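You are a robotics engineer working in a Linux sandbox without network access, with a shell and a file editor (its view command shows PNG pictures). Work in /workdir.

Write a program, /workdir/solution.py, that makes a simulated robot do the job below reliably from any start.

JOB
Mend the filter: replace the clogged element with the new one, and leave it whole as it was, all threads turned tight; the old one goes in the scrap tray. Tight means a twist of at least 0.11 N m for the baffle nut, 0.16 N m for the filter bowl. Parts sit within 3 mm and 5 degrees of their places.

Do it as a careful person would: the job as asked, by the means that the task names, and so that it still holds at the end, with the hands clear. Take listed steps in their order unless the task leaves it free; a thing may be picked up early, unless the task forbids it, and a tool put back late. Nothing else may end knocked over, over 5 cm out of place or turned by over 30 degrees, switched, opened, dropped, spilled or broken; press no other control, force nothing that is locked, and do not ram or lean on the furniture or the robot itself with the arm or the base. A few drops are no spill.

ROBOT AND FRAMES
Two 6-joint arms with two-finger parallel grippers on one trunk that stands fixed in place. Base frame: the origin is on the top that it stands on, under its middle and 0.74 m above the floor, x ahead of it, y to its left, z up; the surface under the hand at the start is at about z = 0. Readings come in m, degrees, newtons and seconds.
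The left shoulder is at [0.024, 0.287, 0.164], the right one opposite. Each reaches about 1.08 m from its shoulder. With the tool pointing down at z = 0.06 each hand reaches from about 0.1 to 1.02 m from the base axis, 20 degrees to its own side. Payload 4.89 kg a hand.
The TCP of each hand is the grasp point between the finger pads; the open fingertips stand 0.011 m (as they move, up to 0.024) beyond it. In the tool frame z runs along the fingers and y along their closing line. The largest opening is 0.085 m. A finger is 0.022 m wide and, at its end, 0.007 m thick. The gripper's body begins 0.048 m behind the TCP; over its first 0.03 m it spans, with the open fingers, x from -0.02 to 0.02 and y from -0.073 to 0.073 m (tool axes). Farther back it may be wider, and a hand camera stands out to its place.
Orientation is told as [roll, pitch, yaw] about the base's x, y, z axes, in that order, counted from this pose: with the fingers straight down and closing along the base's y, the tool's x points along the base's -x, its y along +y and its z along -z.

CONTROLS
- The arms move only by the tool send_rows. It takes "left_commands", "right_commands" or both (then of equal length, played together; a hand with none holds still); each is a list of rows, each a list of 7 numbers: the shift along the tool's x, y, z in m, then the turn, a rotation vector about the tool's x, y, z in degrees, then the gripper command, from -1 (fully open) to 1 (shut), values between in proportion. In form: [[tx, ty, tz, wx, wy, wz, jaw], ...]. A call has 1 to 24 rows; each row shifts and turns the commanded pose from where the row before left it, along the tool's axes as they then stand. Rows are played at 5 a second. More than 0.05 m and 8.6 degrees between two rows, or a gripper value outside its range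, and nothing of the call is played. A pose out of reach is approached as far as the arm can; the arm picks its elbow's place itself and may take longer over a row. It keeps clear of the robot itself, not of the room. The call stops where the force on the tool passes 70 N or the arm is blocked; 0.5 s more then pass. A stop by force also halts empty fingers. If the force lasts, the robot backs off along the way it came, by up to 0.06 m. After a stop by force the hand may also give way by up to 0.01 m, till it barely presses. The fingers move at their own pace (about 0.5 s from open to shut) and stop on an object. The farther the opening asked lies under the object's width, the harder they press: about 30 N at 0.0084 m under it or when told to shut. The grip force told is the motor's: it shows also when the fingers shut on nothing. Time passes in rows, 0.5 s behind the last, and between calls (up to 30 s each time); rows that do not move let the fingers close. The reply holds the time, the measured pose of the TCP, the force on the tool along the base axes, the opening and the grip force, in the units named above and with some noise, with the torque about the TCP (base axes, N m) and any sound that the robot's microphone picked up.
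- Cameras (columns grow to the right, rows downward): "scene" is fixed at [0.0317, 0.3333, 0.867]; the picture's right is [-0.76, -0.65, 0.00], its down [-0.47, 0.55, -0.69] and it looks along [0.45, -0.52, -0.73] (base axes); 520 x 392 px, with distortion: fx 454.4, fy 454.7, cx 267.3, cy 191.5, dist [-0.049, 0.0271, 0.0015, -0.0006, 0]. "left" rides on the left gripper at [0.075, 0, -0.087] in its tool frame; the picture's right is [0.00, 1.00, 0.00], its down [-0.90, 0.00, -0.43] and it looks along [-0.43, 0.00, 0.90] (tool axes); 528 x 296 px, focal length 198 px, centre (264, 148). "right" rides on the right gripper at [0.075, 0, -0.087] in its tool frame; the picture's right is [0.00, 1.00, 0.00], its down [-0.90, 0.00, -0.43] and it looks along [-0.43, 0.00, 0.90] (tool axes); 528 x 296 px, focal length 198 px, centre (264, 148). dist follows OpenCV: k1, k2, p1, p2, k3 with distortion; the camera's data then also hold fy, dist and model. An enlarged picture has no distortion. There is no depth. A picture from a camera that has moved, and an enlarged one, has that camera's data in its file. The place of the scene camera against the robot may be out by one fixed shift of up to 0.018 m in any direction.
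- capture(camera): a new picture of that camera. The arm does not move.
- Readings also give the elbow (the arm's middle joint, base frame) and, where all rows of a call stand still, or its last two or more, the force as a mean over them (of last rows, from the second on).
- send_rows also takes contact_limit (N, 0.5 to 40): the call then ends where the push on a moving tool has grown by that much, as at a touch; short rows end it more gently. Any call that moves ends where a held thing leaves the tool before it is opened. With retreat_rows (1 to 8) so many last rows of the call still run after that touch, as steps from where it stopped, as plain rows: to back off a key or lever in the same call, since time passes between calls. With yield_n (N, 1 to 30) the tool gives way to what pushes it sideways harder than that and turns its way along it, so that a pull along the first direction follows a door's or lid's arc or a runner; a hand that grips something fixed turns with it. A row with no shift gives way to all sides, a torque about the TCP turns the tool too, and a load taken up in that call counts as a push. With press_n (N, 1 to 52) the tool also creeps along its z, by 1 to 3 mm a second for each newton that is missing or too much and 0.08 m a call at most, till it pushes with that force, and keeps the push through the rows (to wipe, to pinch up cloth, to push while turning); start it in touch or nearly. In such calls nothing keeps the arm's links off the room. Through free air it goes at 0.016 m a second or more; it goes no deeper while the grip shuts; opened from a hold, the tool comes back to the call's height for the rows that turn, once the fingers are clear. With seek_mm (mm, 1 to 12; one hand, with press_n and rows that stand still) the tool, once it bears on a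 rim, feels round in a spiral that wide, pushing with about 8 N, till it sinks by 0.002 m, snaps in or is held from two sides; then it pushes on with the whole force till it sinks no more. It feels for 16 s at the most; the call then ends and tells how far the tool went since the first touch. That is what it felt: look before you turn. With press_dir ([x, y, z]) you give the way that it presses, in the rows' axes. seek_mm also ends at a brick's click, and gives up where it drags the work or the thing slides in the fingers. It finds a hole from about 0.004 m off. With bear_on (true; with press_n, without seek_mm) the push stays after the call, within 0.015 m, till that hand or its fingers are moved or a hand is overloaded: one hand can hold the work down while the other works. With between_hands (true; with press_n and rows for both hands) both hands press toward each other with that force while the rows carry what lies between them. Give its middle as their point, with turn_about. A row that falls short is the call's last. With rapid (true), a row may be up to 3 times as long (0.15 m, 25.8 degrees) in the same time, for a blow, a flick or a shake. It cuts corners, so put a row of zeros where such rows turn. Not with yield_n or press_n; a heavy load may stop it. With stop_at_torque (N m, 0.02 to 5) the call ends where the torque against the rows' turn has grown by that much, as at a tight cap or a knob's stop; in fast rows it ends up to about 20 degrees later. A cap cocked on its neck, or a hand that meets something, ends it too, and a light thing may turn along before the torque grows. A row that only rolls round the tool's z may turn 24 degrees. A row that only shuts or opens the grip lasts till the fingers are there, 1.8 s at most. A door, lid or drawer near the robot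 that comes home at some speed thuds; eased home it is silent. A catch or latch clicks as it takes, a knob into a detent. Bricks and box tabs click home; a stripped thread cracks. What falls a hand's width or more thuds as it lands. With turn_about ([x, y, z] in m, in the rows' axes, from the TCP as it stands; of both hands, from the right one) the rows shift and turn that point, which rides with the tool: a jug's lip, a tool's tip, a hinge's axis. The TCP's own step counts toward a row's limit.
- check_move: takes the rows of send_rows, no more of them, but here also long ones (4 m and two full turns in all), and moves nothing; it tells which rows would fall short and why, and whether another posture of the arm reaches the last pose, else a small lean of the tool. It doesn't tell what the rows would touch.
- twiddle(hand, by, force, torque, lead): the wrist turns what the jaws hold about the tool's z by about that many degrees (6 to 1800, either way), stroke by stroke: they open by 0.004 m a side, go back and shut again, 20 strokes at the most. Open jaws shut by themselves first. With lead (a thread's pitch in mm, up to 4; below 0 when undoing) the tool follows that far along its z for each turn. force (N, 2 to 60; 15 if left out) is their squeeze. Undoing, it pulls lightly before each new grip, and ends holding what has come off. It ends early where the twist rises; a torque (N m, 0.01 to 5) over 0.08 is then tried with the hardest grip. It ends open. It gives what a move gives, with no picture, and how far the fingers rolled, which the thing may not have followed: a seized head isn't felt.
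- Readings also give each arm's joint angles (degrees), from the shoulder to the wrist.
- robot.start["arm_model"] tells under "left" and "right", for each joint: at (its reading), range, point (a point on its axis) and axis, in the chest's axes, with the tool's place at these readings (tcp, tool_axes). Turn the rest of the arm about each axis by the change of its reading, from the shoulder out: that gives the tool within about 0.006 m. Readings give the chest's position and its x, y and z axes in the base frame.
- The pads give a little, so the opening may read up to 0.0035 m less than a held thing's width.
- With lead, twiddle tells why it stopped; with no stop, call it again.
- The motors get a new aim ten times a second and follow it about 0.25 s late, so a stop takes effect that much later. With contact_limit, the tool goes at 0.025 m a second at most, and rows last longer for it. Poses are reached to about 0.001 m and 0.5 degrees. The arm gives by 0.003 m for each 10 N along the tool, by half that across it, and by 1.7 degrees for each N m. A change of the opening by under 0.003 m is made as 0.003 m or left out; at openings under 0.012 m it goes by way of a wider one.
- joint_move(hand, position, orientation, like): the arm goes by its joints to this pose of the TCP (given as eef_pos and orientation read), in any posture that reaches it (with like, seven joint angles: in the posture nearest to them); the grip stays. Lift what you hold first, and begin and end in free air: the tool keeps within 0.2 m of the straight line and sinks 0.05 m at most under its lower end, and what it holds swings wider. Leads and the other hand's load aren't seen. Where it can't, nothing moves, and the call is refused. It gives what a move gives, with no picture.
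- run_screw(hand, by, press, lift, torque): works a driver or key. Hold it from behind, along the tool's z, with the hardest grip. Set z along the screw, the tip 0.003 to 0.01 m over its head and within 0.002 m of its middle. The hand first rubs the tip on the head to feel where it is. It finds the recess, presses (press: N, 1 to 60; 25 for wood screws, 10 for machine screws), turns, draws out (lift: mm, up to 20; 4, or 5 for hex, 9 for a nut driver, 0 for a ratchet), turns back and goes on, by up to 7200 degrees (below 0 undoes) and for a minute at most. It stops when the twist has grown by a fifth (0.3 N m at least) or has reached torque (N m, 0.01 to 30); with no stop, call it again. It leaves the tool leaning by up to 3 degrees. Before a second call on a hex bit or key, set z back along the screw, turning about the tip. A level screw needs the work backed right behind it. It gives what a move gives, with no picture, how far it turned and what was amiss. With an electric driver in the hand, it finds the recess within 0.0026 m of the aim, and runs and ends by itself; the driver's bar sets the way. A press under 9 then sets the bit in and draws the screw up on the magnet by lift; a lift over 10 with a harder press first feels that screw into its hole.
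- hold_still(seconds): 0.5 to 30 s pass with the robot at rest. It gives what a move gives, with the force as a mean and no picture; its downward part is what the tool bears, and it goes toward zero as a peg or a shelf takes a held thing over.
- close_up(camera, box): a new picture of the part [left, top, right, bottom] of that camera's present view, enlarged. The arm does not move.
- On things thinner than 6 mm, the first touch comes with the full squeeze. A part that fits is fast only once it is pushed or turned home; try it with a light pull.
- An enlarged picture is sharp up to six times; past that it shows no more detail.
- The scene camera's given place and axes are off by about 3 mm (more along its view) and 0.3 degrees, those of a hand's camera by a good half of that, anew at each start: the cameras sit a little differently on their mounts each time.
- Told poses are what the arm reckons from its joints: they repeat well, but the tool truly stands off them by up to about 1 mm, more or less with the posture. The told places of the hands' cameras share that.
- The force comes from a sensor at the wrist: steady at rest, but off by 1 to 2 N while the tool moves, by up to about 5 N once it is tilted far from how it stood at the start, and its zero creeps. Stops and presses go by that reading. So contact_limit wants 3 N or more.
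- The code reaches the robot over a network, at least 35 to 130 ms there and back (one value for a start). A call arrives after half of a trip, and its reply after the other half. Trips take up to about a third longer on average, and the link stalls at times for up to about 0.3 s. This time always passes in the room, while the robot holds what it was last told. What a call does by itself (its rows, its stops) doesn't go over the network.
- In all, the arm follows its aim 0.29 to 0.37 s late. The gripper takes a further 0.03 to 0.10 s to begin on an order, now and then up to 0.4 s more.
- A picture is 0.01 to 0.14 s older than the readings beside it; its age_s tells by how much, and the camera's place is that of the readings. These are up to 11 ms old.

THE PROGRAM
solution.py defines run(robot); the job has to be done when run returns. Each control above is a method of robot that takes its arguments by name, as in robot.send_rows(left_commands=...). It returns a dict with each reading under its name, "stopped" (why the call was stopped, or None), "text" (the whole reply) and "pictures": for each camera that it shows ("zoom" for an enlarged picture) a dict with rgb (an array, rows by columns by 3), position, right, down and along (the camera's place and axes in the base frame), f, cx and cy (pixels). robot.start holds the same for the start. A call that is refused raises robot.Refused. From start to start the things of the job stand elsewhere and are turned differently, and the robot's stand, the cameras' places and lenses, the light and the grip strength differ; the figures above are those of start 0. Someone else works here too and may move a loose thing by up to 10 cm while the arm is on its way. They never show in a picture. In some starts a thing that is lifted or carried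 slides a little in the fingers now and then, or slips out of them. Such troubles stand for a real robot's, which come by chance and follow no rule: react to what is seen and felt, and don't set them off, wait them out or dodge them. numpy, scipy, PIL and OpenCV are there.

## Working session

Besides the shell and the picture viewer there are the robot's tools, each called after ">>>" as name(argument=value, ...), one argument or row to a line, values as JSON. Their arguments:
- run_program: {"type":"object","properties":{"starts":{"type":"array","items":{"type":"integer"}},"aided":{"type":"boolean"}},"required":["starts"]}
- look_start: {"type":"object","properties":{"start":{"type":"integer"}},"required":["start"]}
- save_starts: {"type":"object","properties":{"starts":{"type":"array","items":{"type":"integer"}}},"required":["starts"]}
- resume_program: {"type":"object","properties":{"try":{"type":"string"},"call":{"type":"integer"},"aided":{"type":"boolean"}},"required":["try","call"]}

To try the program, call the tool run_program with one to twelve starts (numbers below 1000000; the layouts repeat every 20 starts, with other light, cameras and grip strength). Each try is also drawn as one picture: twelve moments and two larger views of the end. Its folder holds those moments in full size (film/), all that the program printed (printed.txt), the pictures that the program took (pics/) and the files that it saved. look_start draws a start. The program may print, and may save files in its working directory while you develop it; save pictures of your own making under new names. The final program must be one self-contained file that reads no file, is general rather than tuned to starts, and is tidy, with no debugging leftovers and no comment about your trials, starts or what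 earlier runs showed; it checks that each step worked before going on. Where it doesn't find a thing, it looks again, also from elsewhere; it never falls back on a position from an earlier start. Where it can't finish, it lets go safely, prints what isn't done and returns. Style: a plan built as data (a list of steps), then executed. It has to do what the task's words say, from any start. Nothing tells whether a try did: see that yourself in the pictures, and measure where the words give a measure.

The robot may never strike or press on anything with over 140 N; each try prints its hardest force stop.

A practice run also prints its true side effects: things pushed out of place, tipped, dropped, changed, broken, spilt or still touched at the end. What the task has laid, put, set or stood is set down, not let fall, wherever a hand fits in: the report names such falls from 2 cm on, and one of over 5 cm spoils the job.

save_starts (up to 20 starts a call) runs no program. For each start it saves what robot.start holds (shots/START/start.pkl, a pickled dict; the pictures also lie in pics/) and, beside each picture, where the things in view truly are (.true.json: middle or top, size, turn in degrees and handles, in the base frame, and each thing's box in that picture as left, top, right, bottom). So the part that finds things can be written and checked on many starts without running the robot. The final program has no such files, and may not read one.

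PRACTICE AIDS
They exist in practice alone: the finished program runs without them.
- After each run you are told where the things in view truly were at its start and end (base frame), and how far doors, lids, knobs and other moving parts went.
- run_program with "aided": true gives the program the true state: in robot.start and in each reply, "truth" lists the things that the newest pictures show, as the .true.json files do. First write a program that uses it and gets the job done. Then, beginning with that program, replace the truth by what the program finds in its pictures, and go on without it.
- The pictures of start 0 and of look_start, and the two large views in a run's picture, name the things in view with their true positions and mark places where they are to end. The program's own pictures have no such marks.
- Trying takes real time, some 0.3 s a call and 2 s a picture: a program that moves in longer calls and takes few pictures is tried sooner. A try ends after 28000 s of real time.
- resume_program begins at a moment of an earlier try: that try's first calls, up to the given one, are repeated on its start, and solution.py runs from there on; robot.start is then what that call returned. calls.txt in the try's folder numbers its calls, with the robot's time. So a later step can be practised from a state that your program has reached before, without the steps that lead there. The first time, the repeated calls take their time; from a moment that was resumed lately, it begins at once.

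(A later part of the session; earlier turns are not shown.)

View /tmp/a.png

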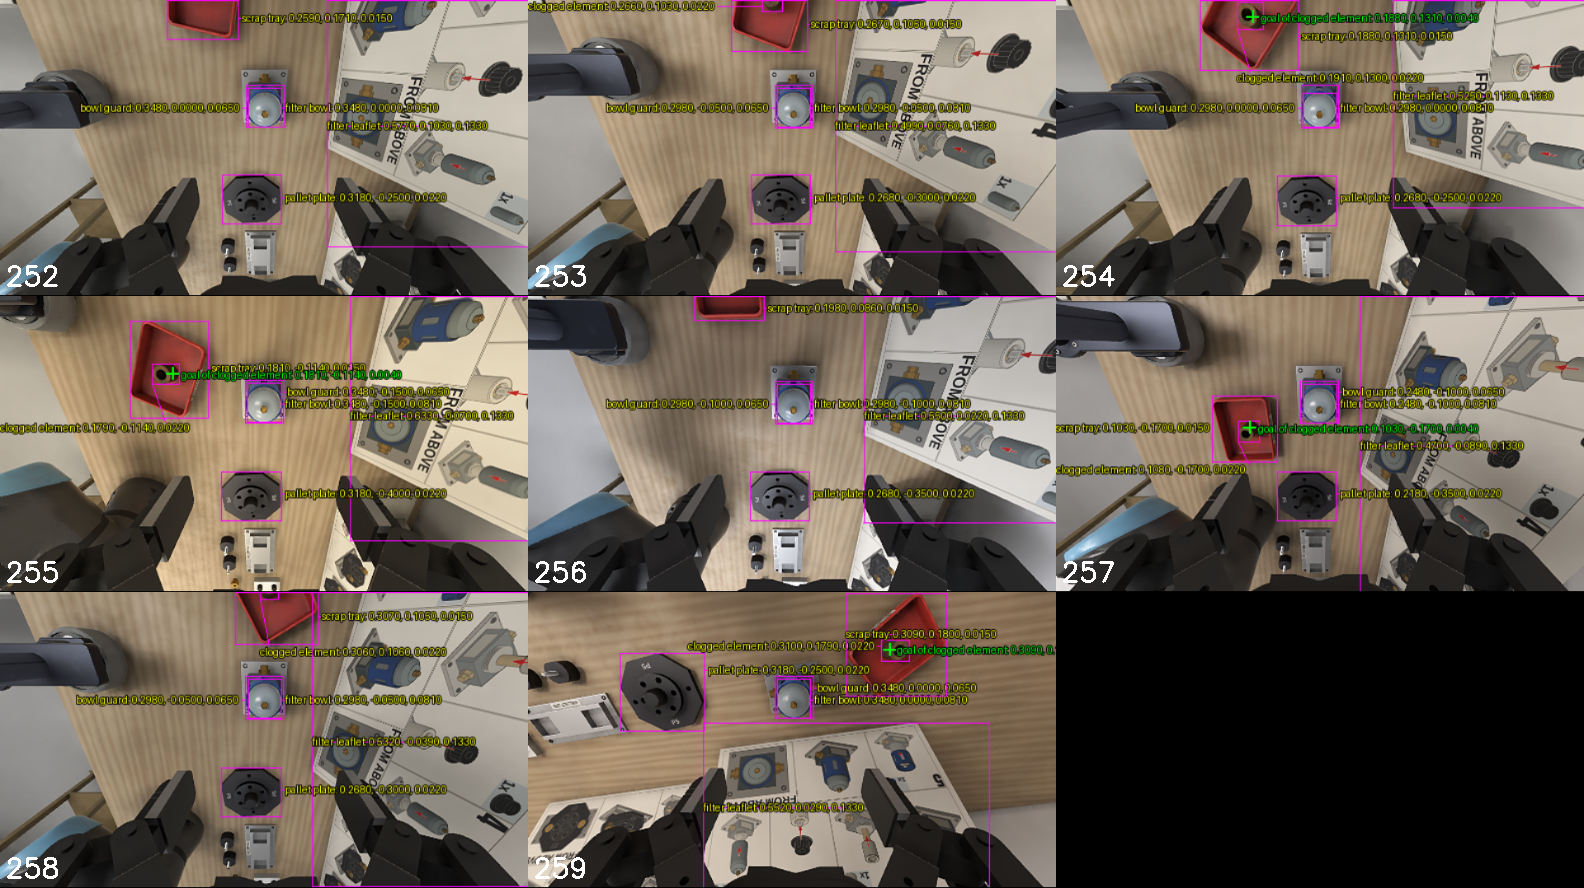

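View /tmp/p259.png

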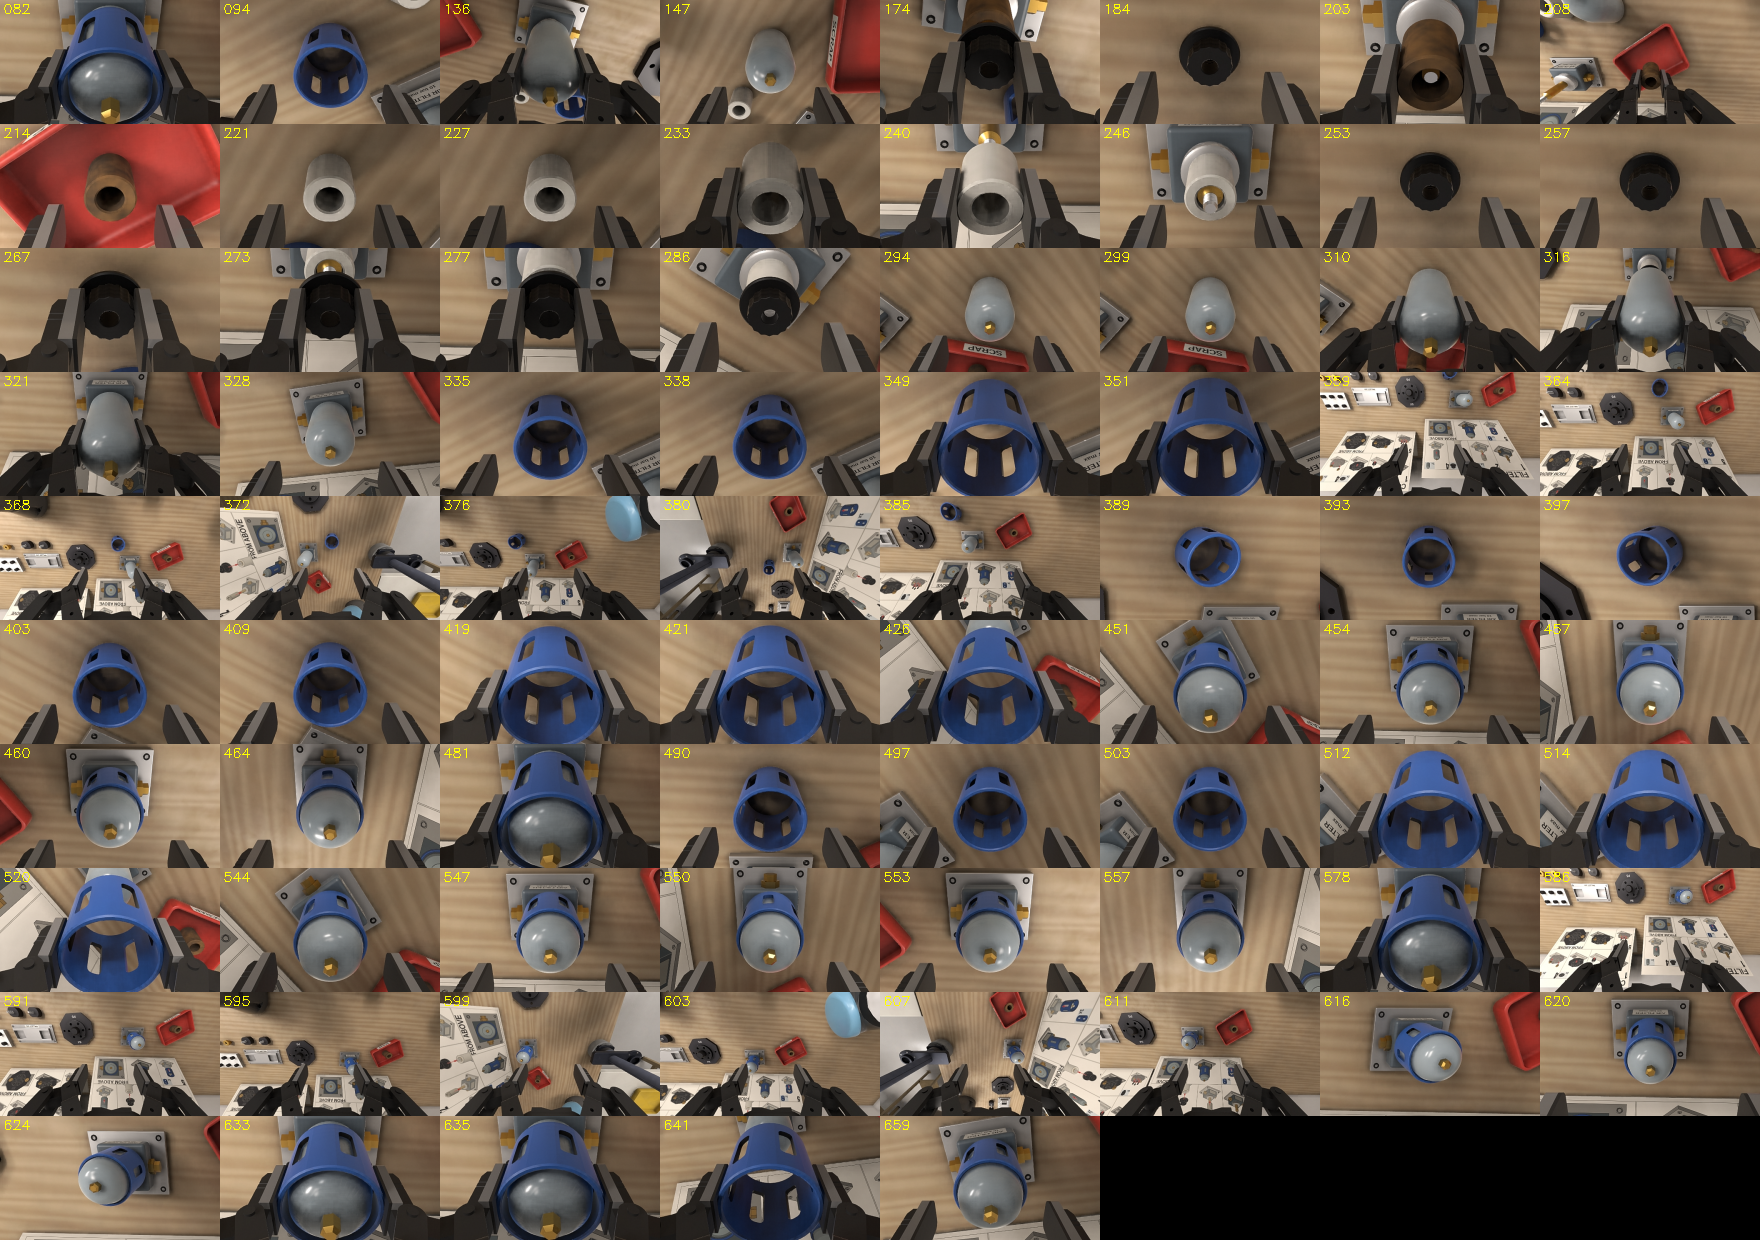

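View /tmp/p256.png

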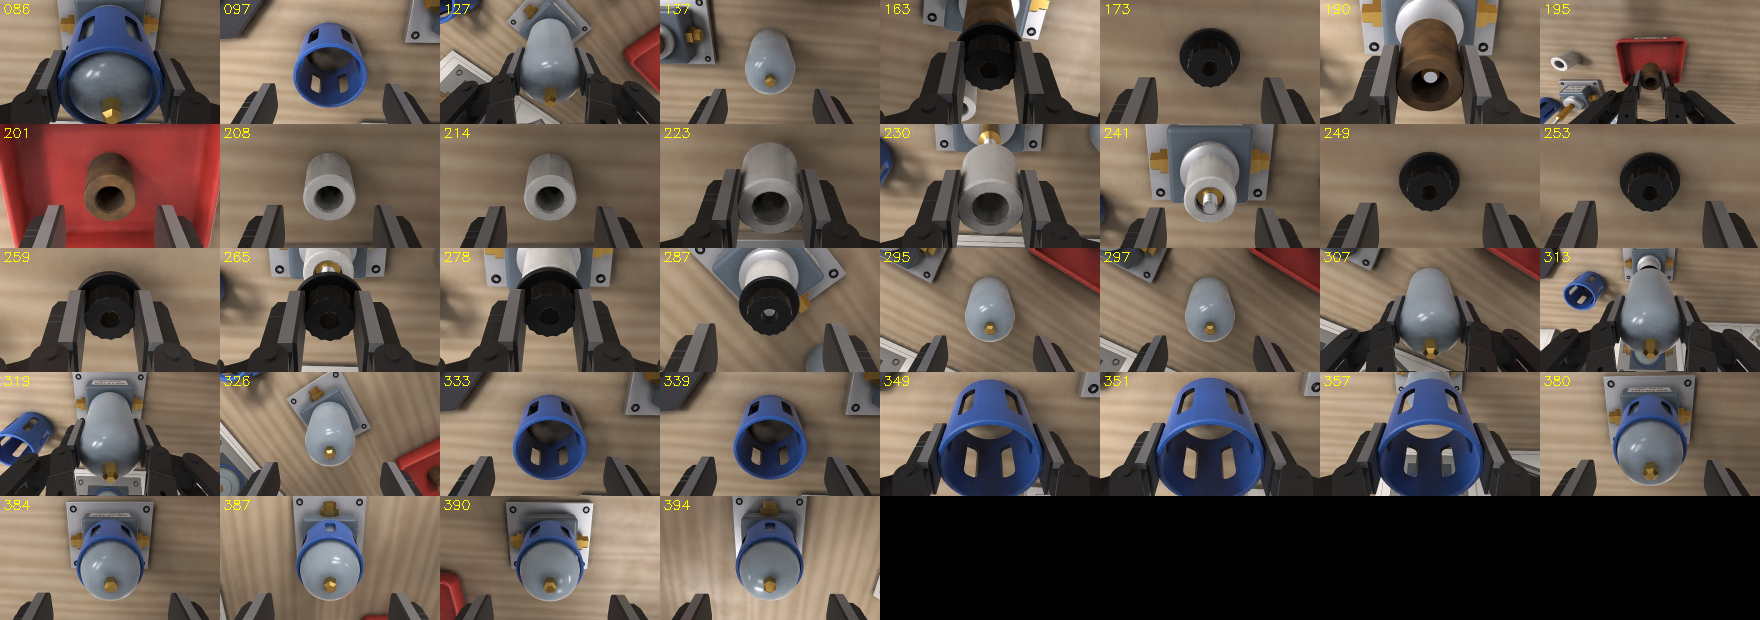

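View /tmp/p252.png

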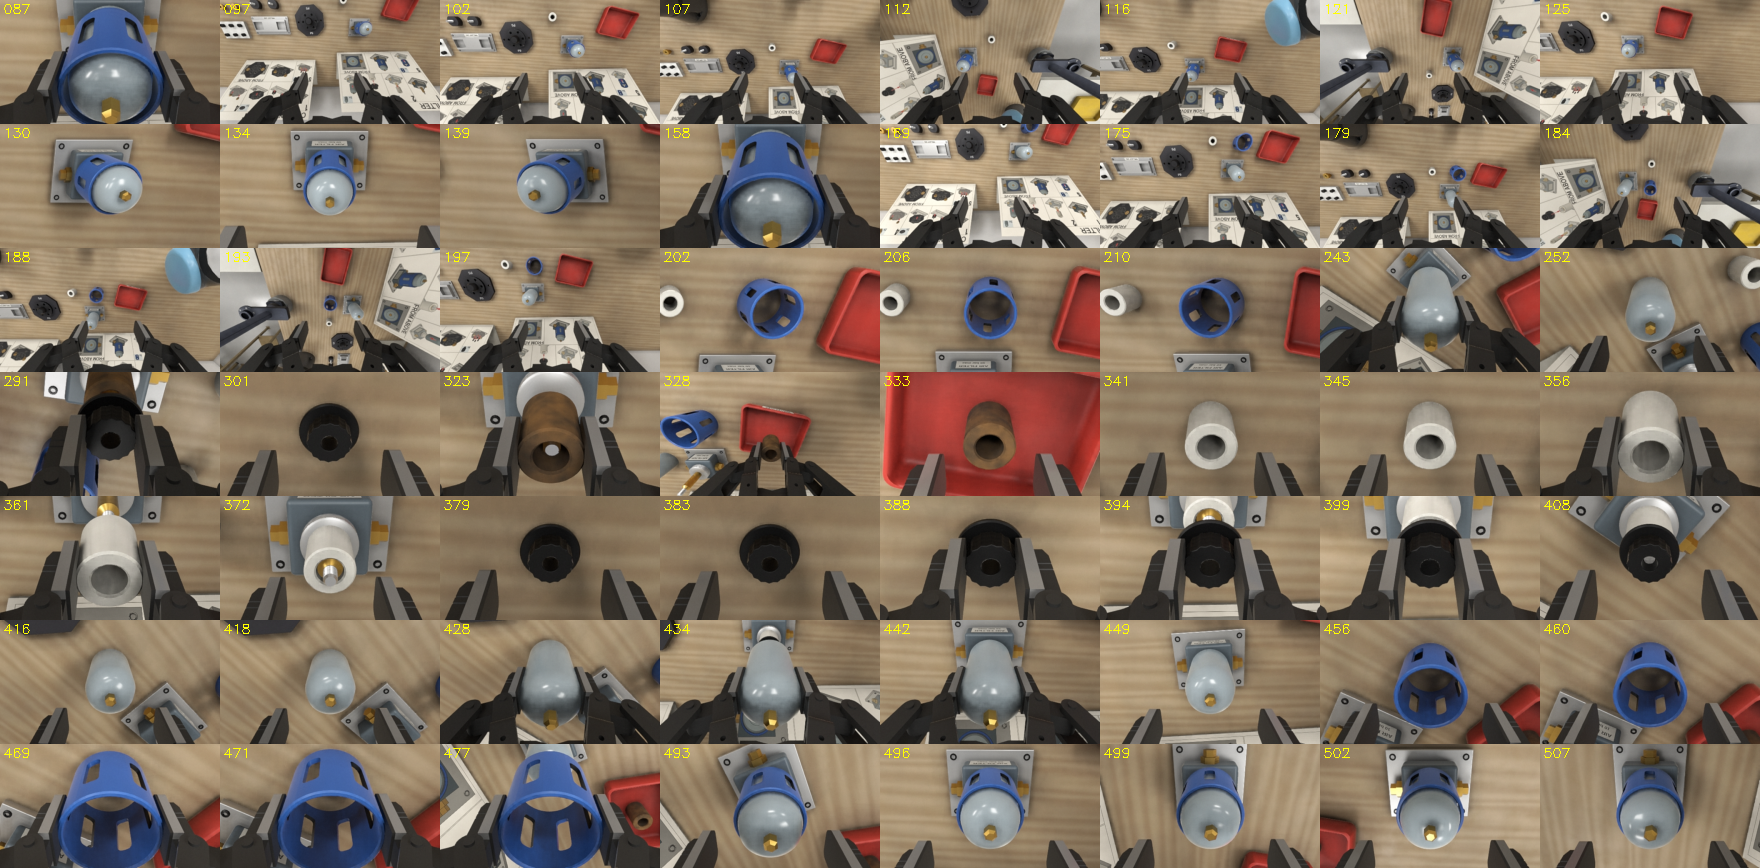

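View /tmp/p241.png

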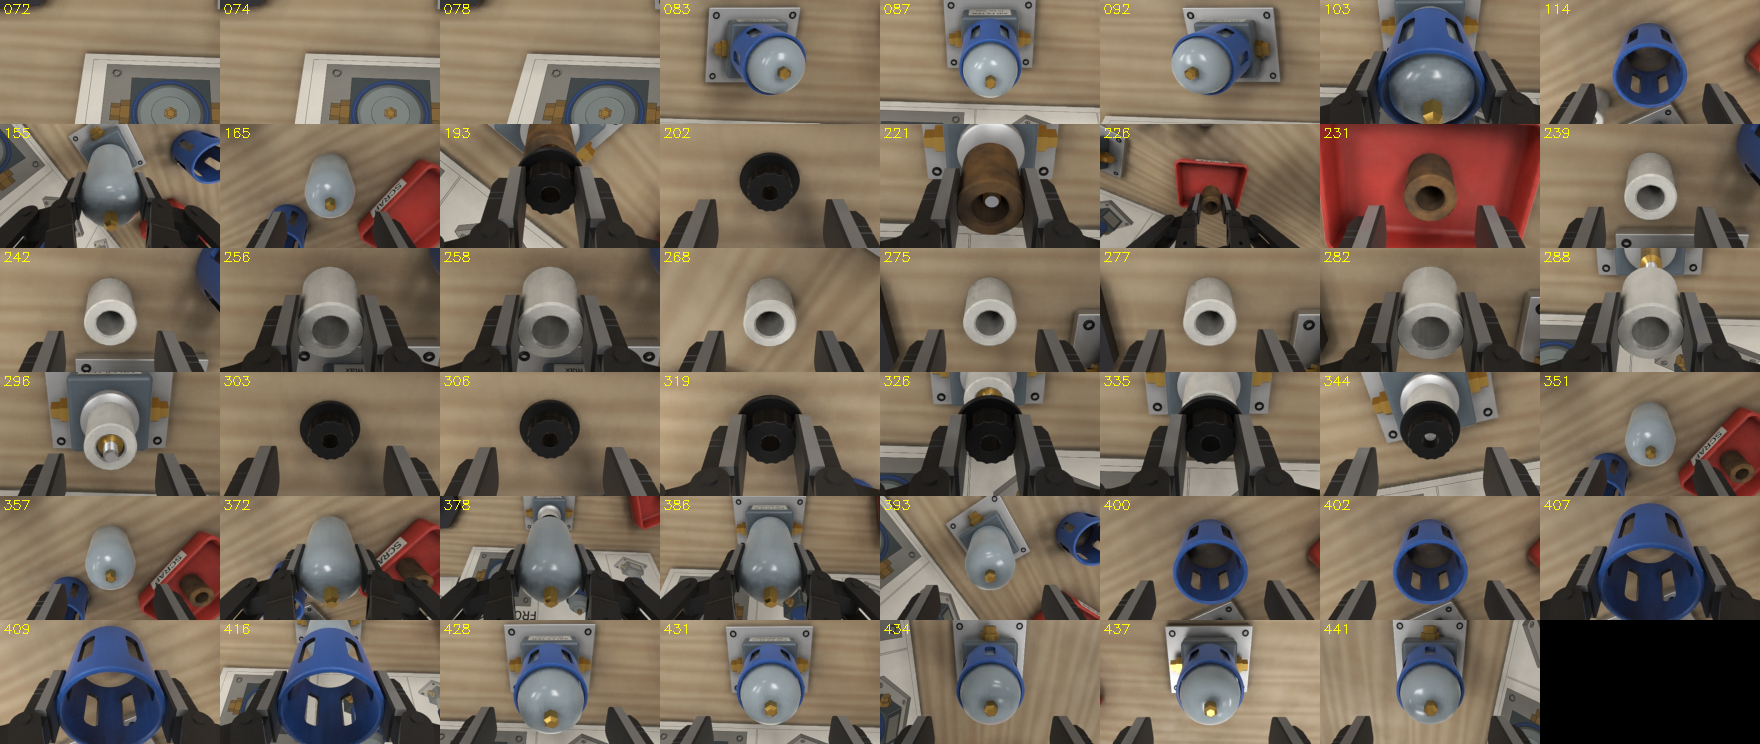

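View /tmp/p244.png

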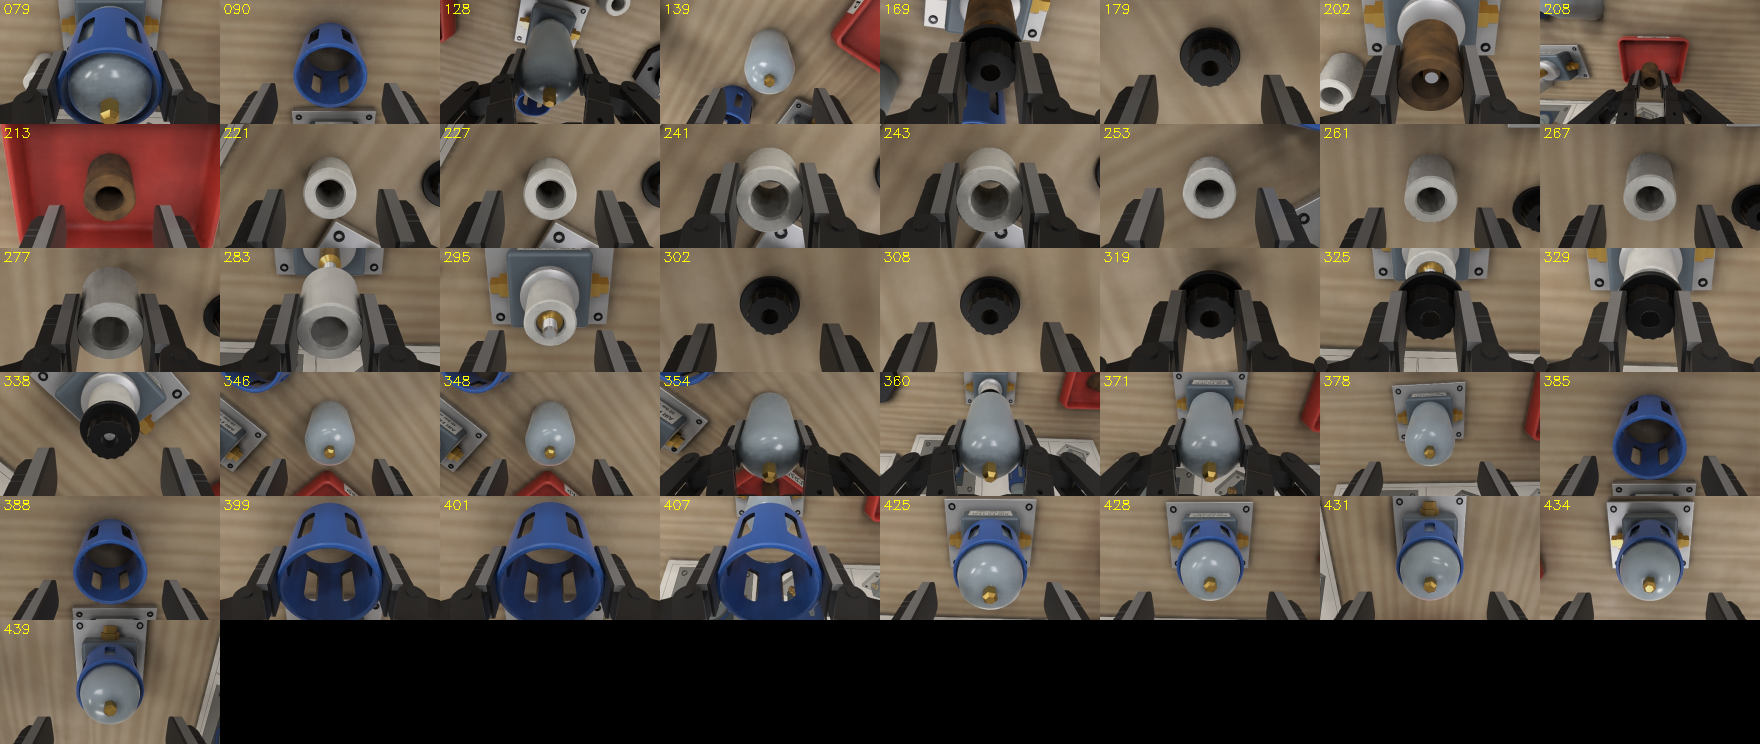

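View /tmp/p254.png

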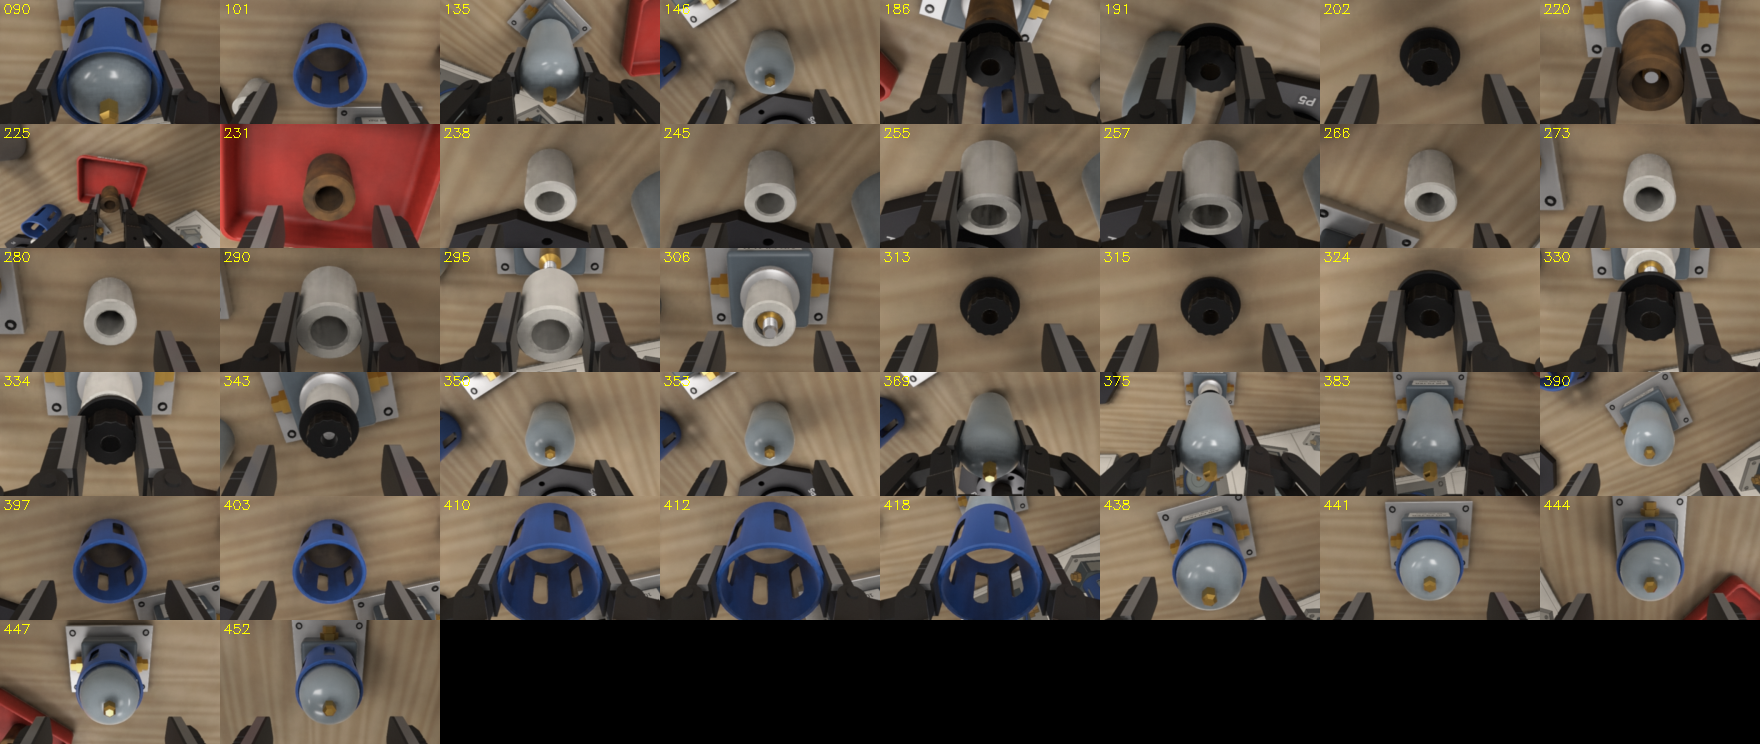

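View /tmp/p255.png

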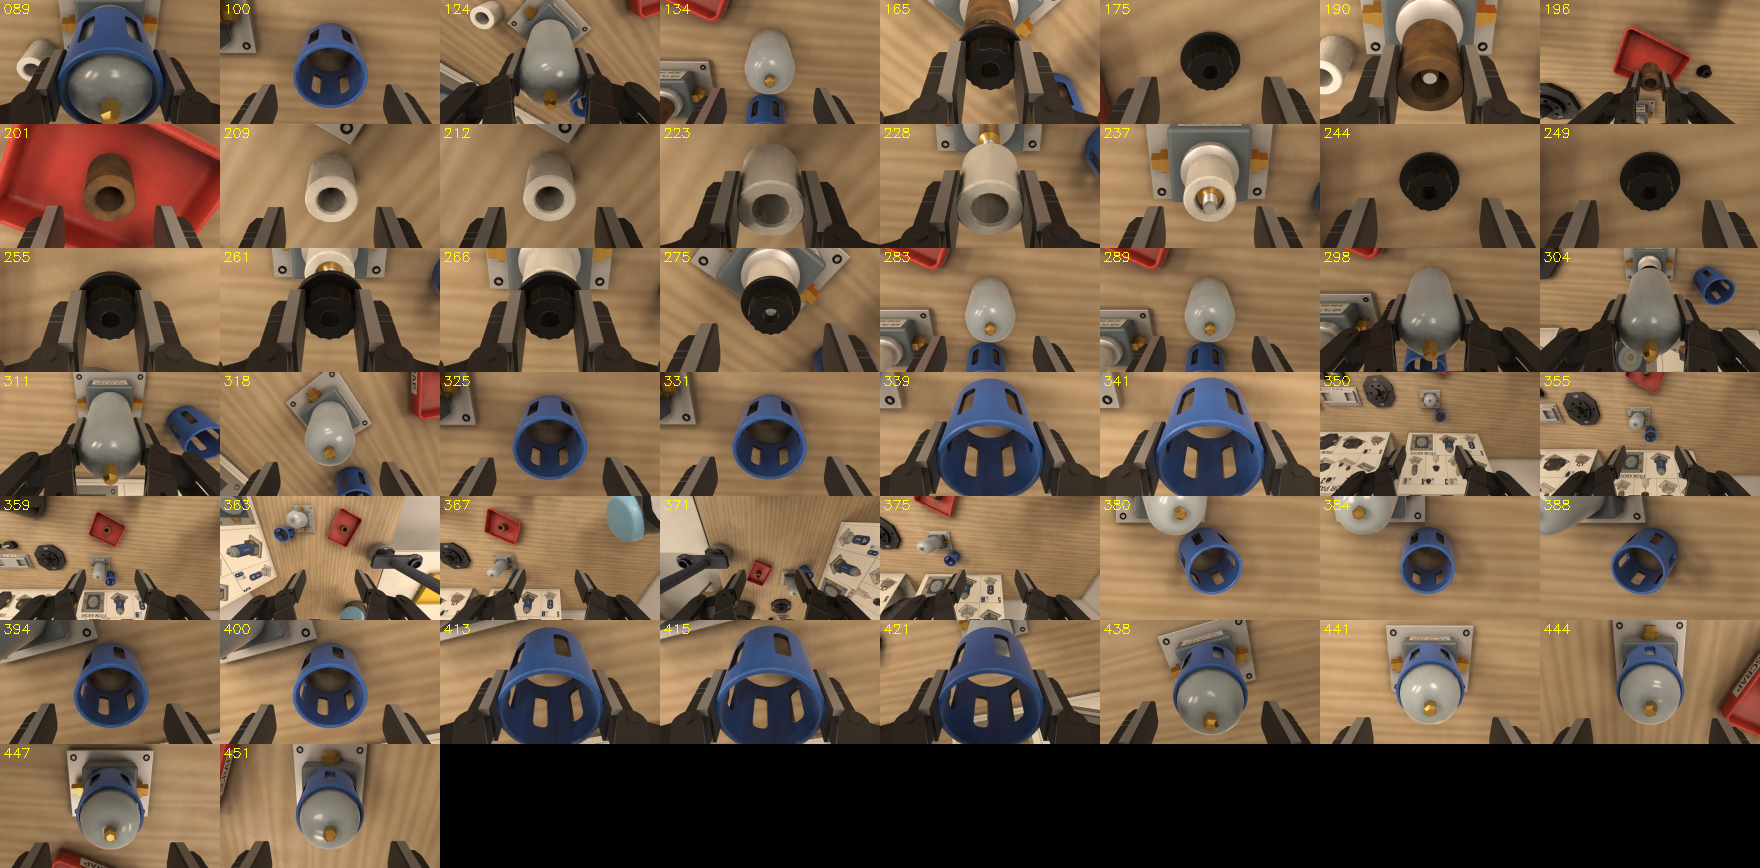

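View /tmp/p257.png

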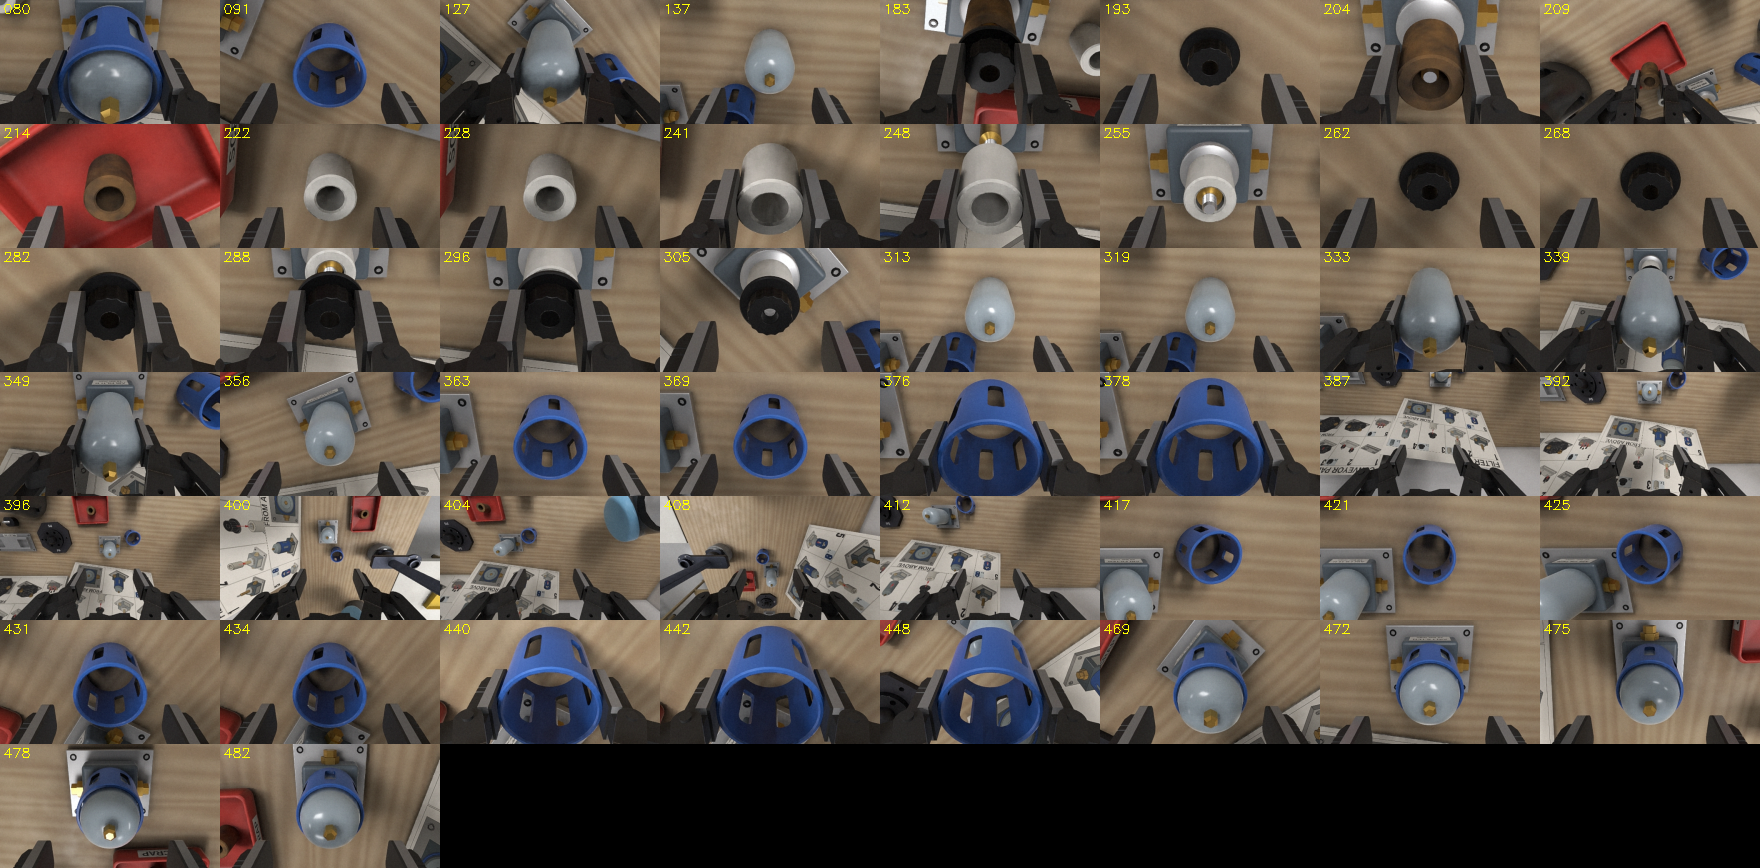

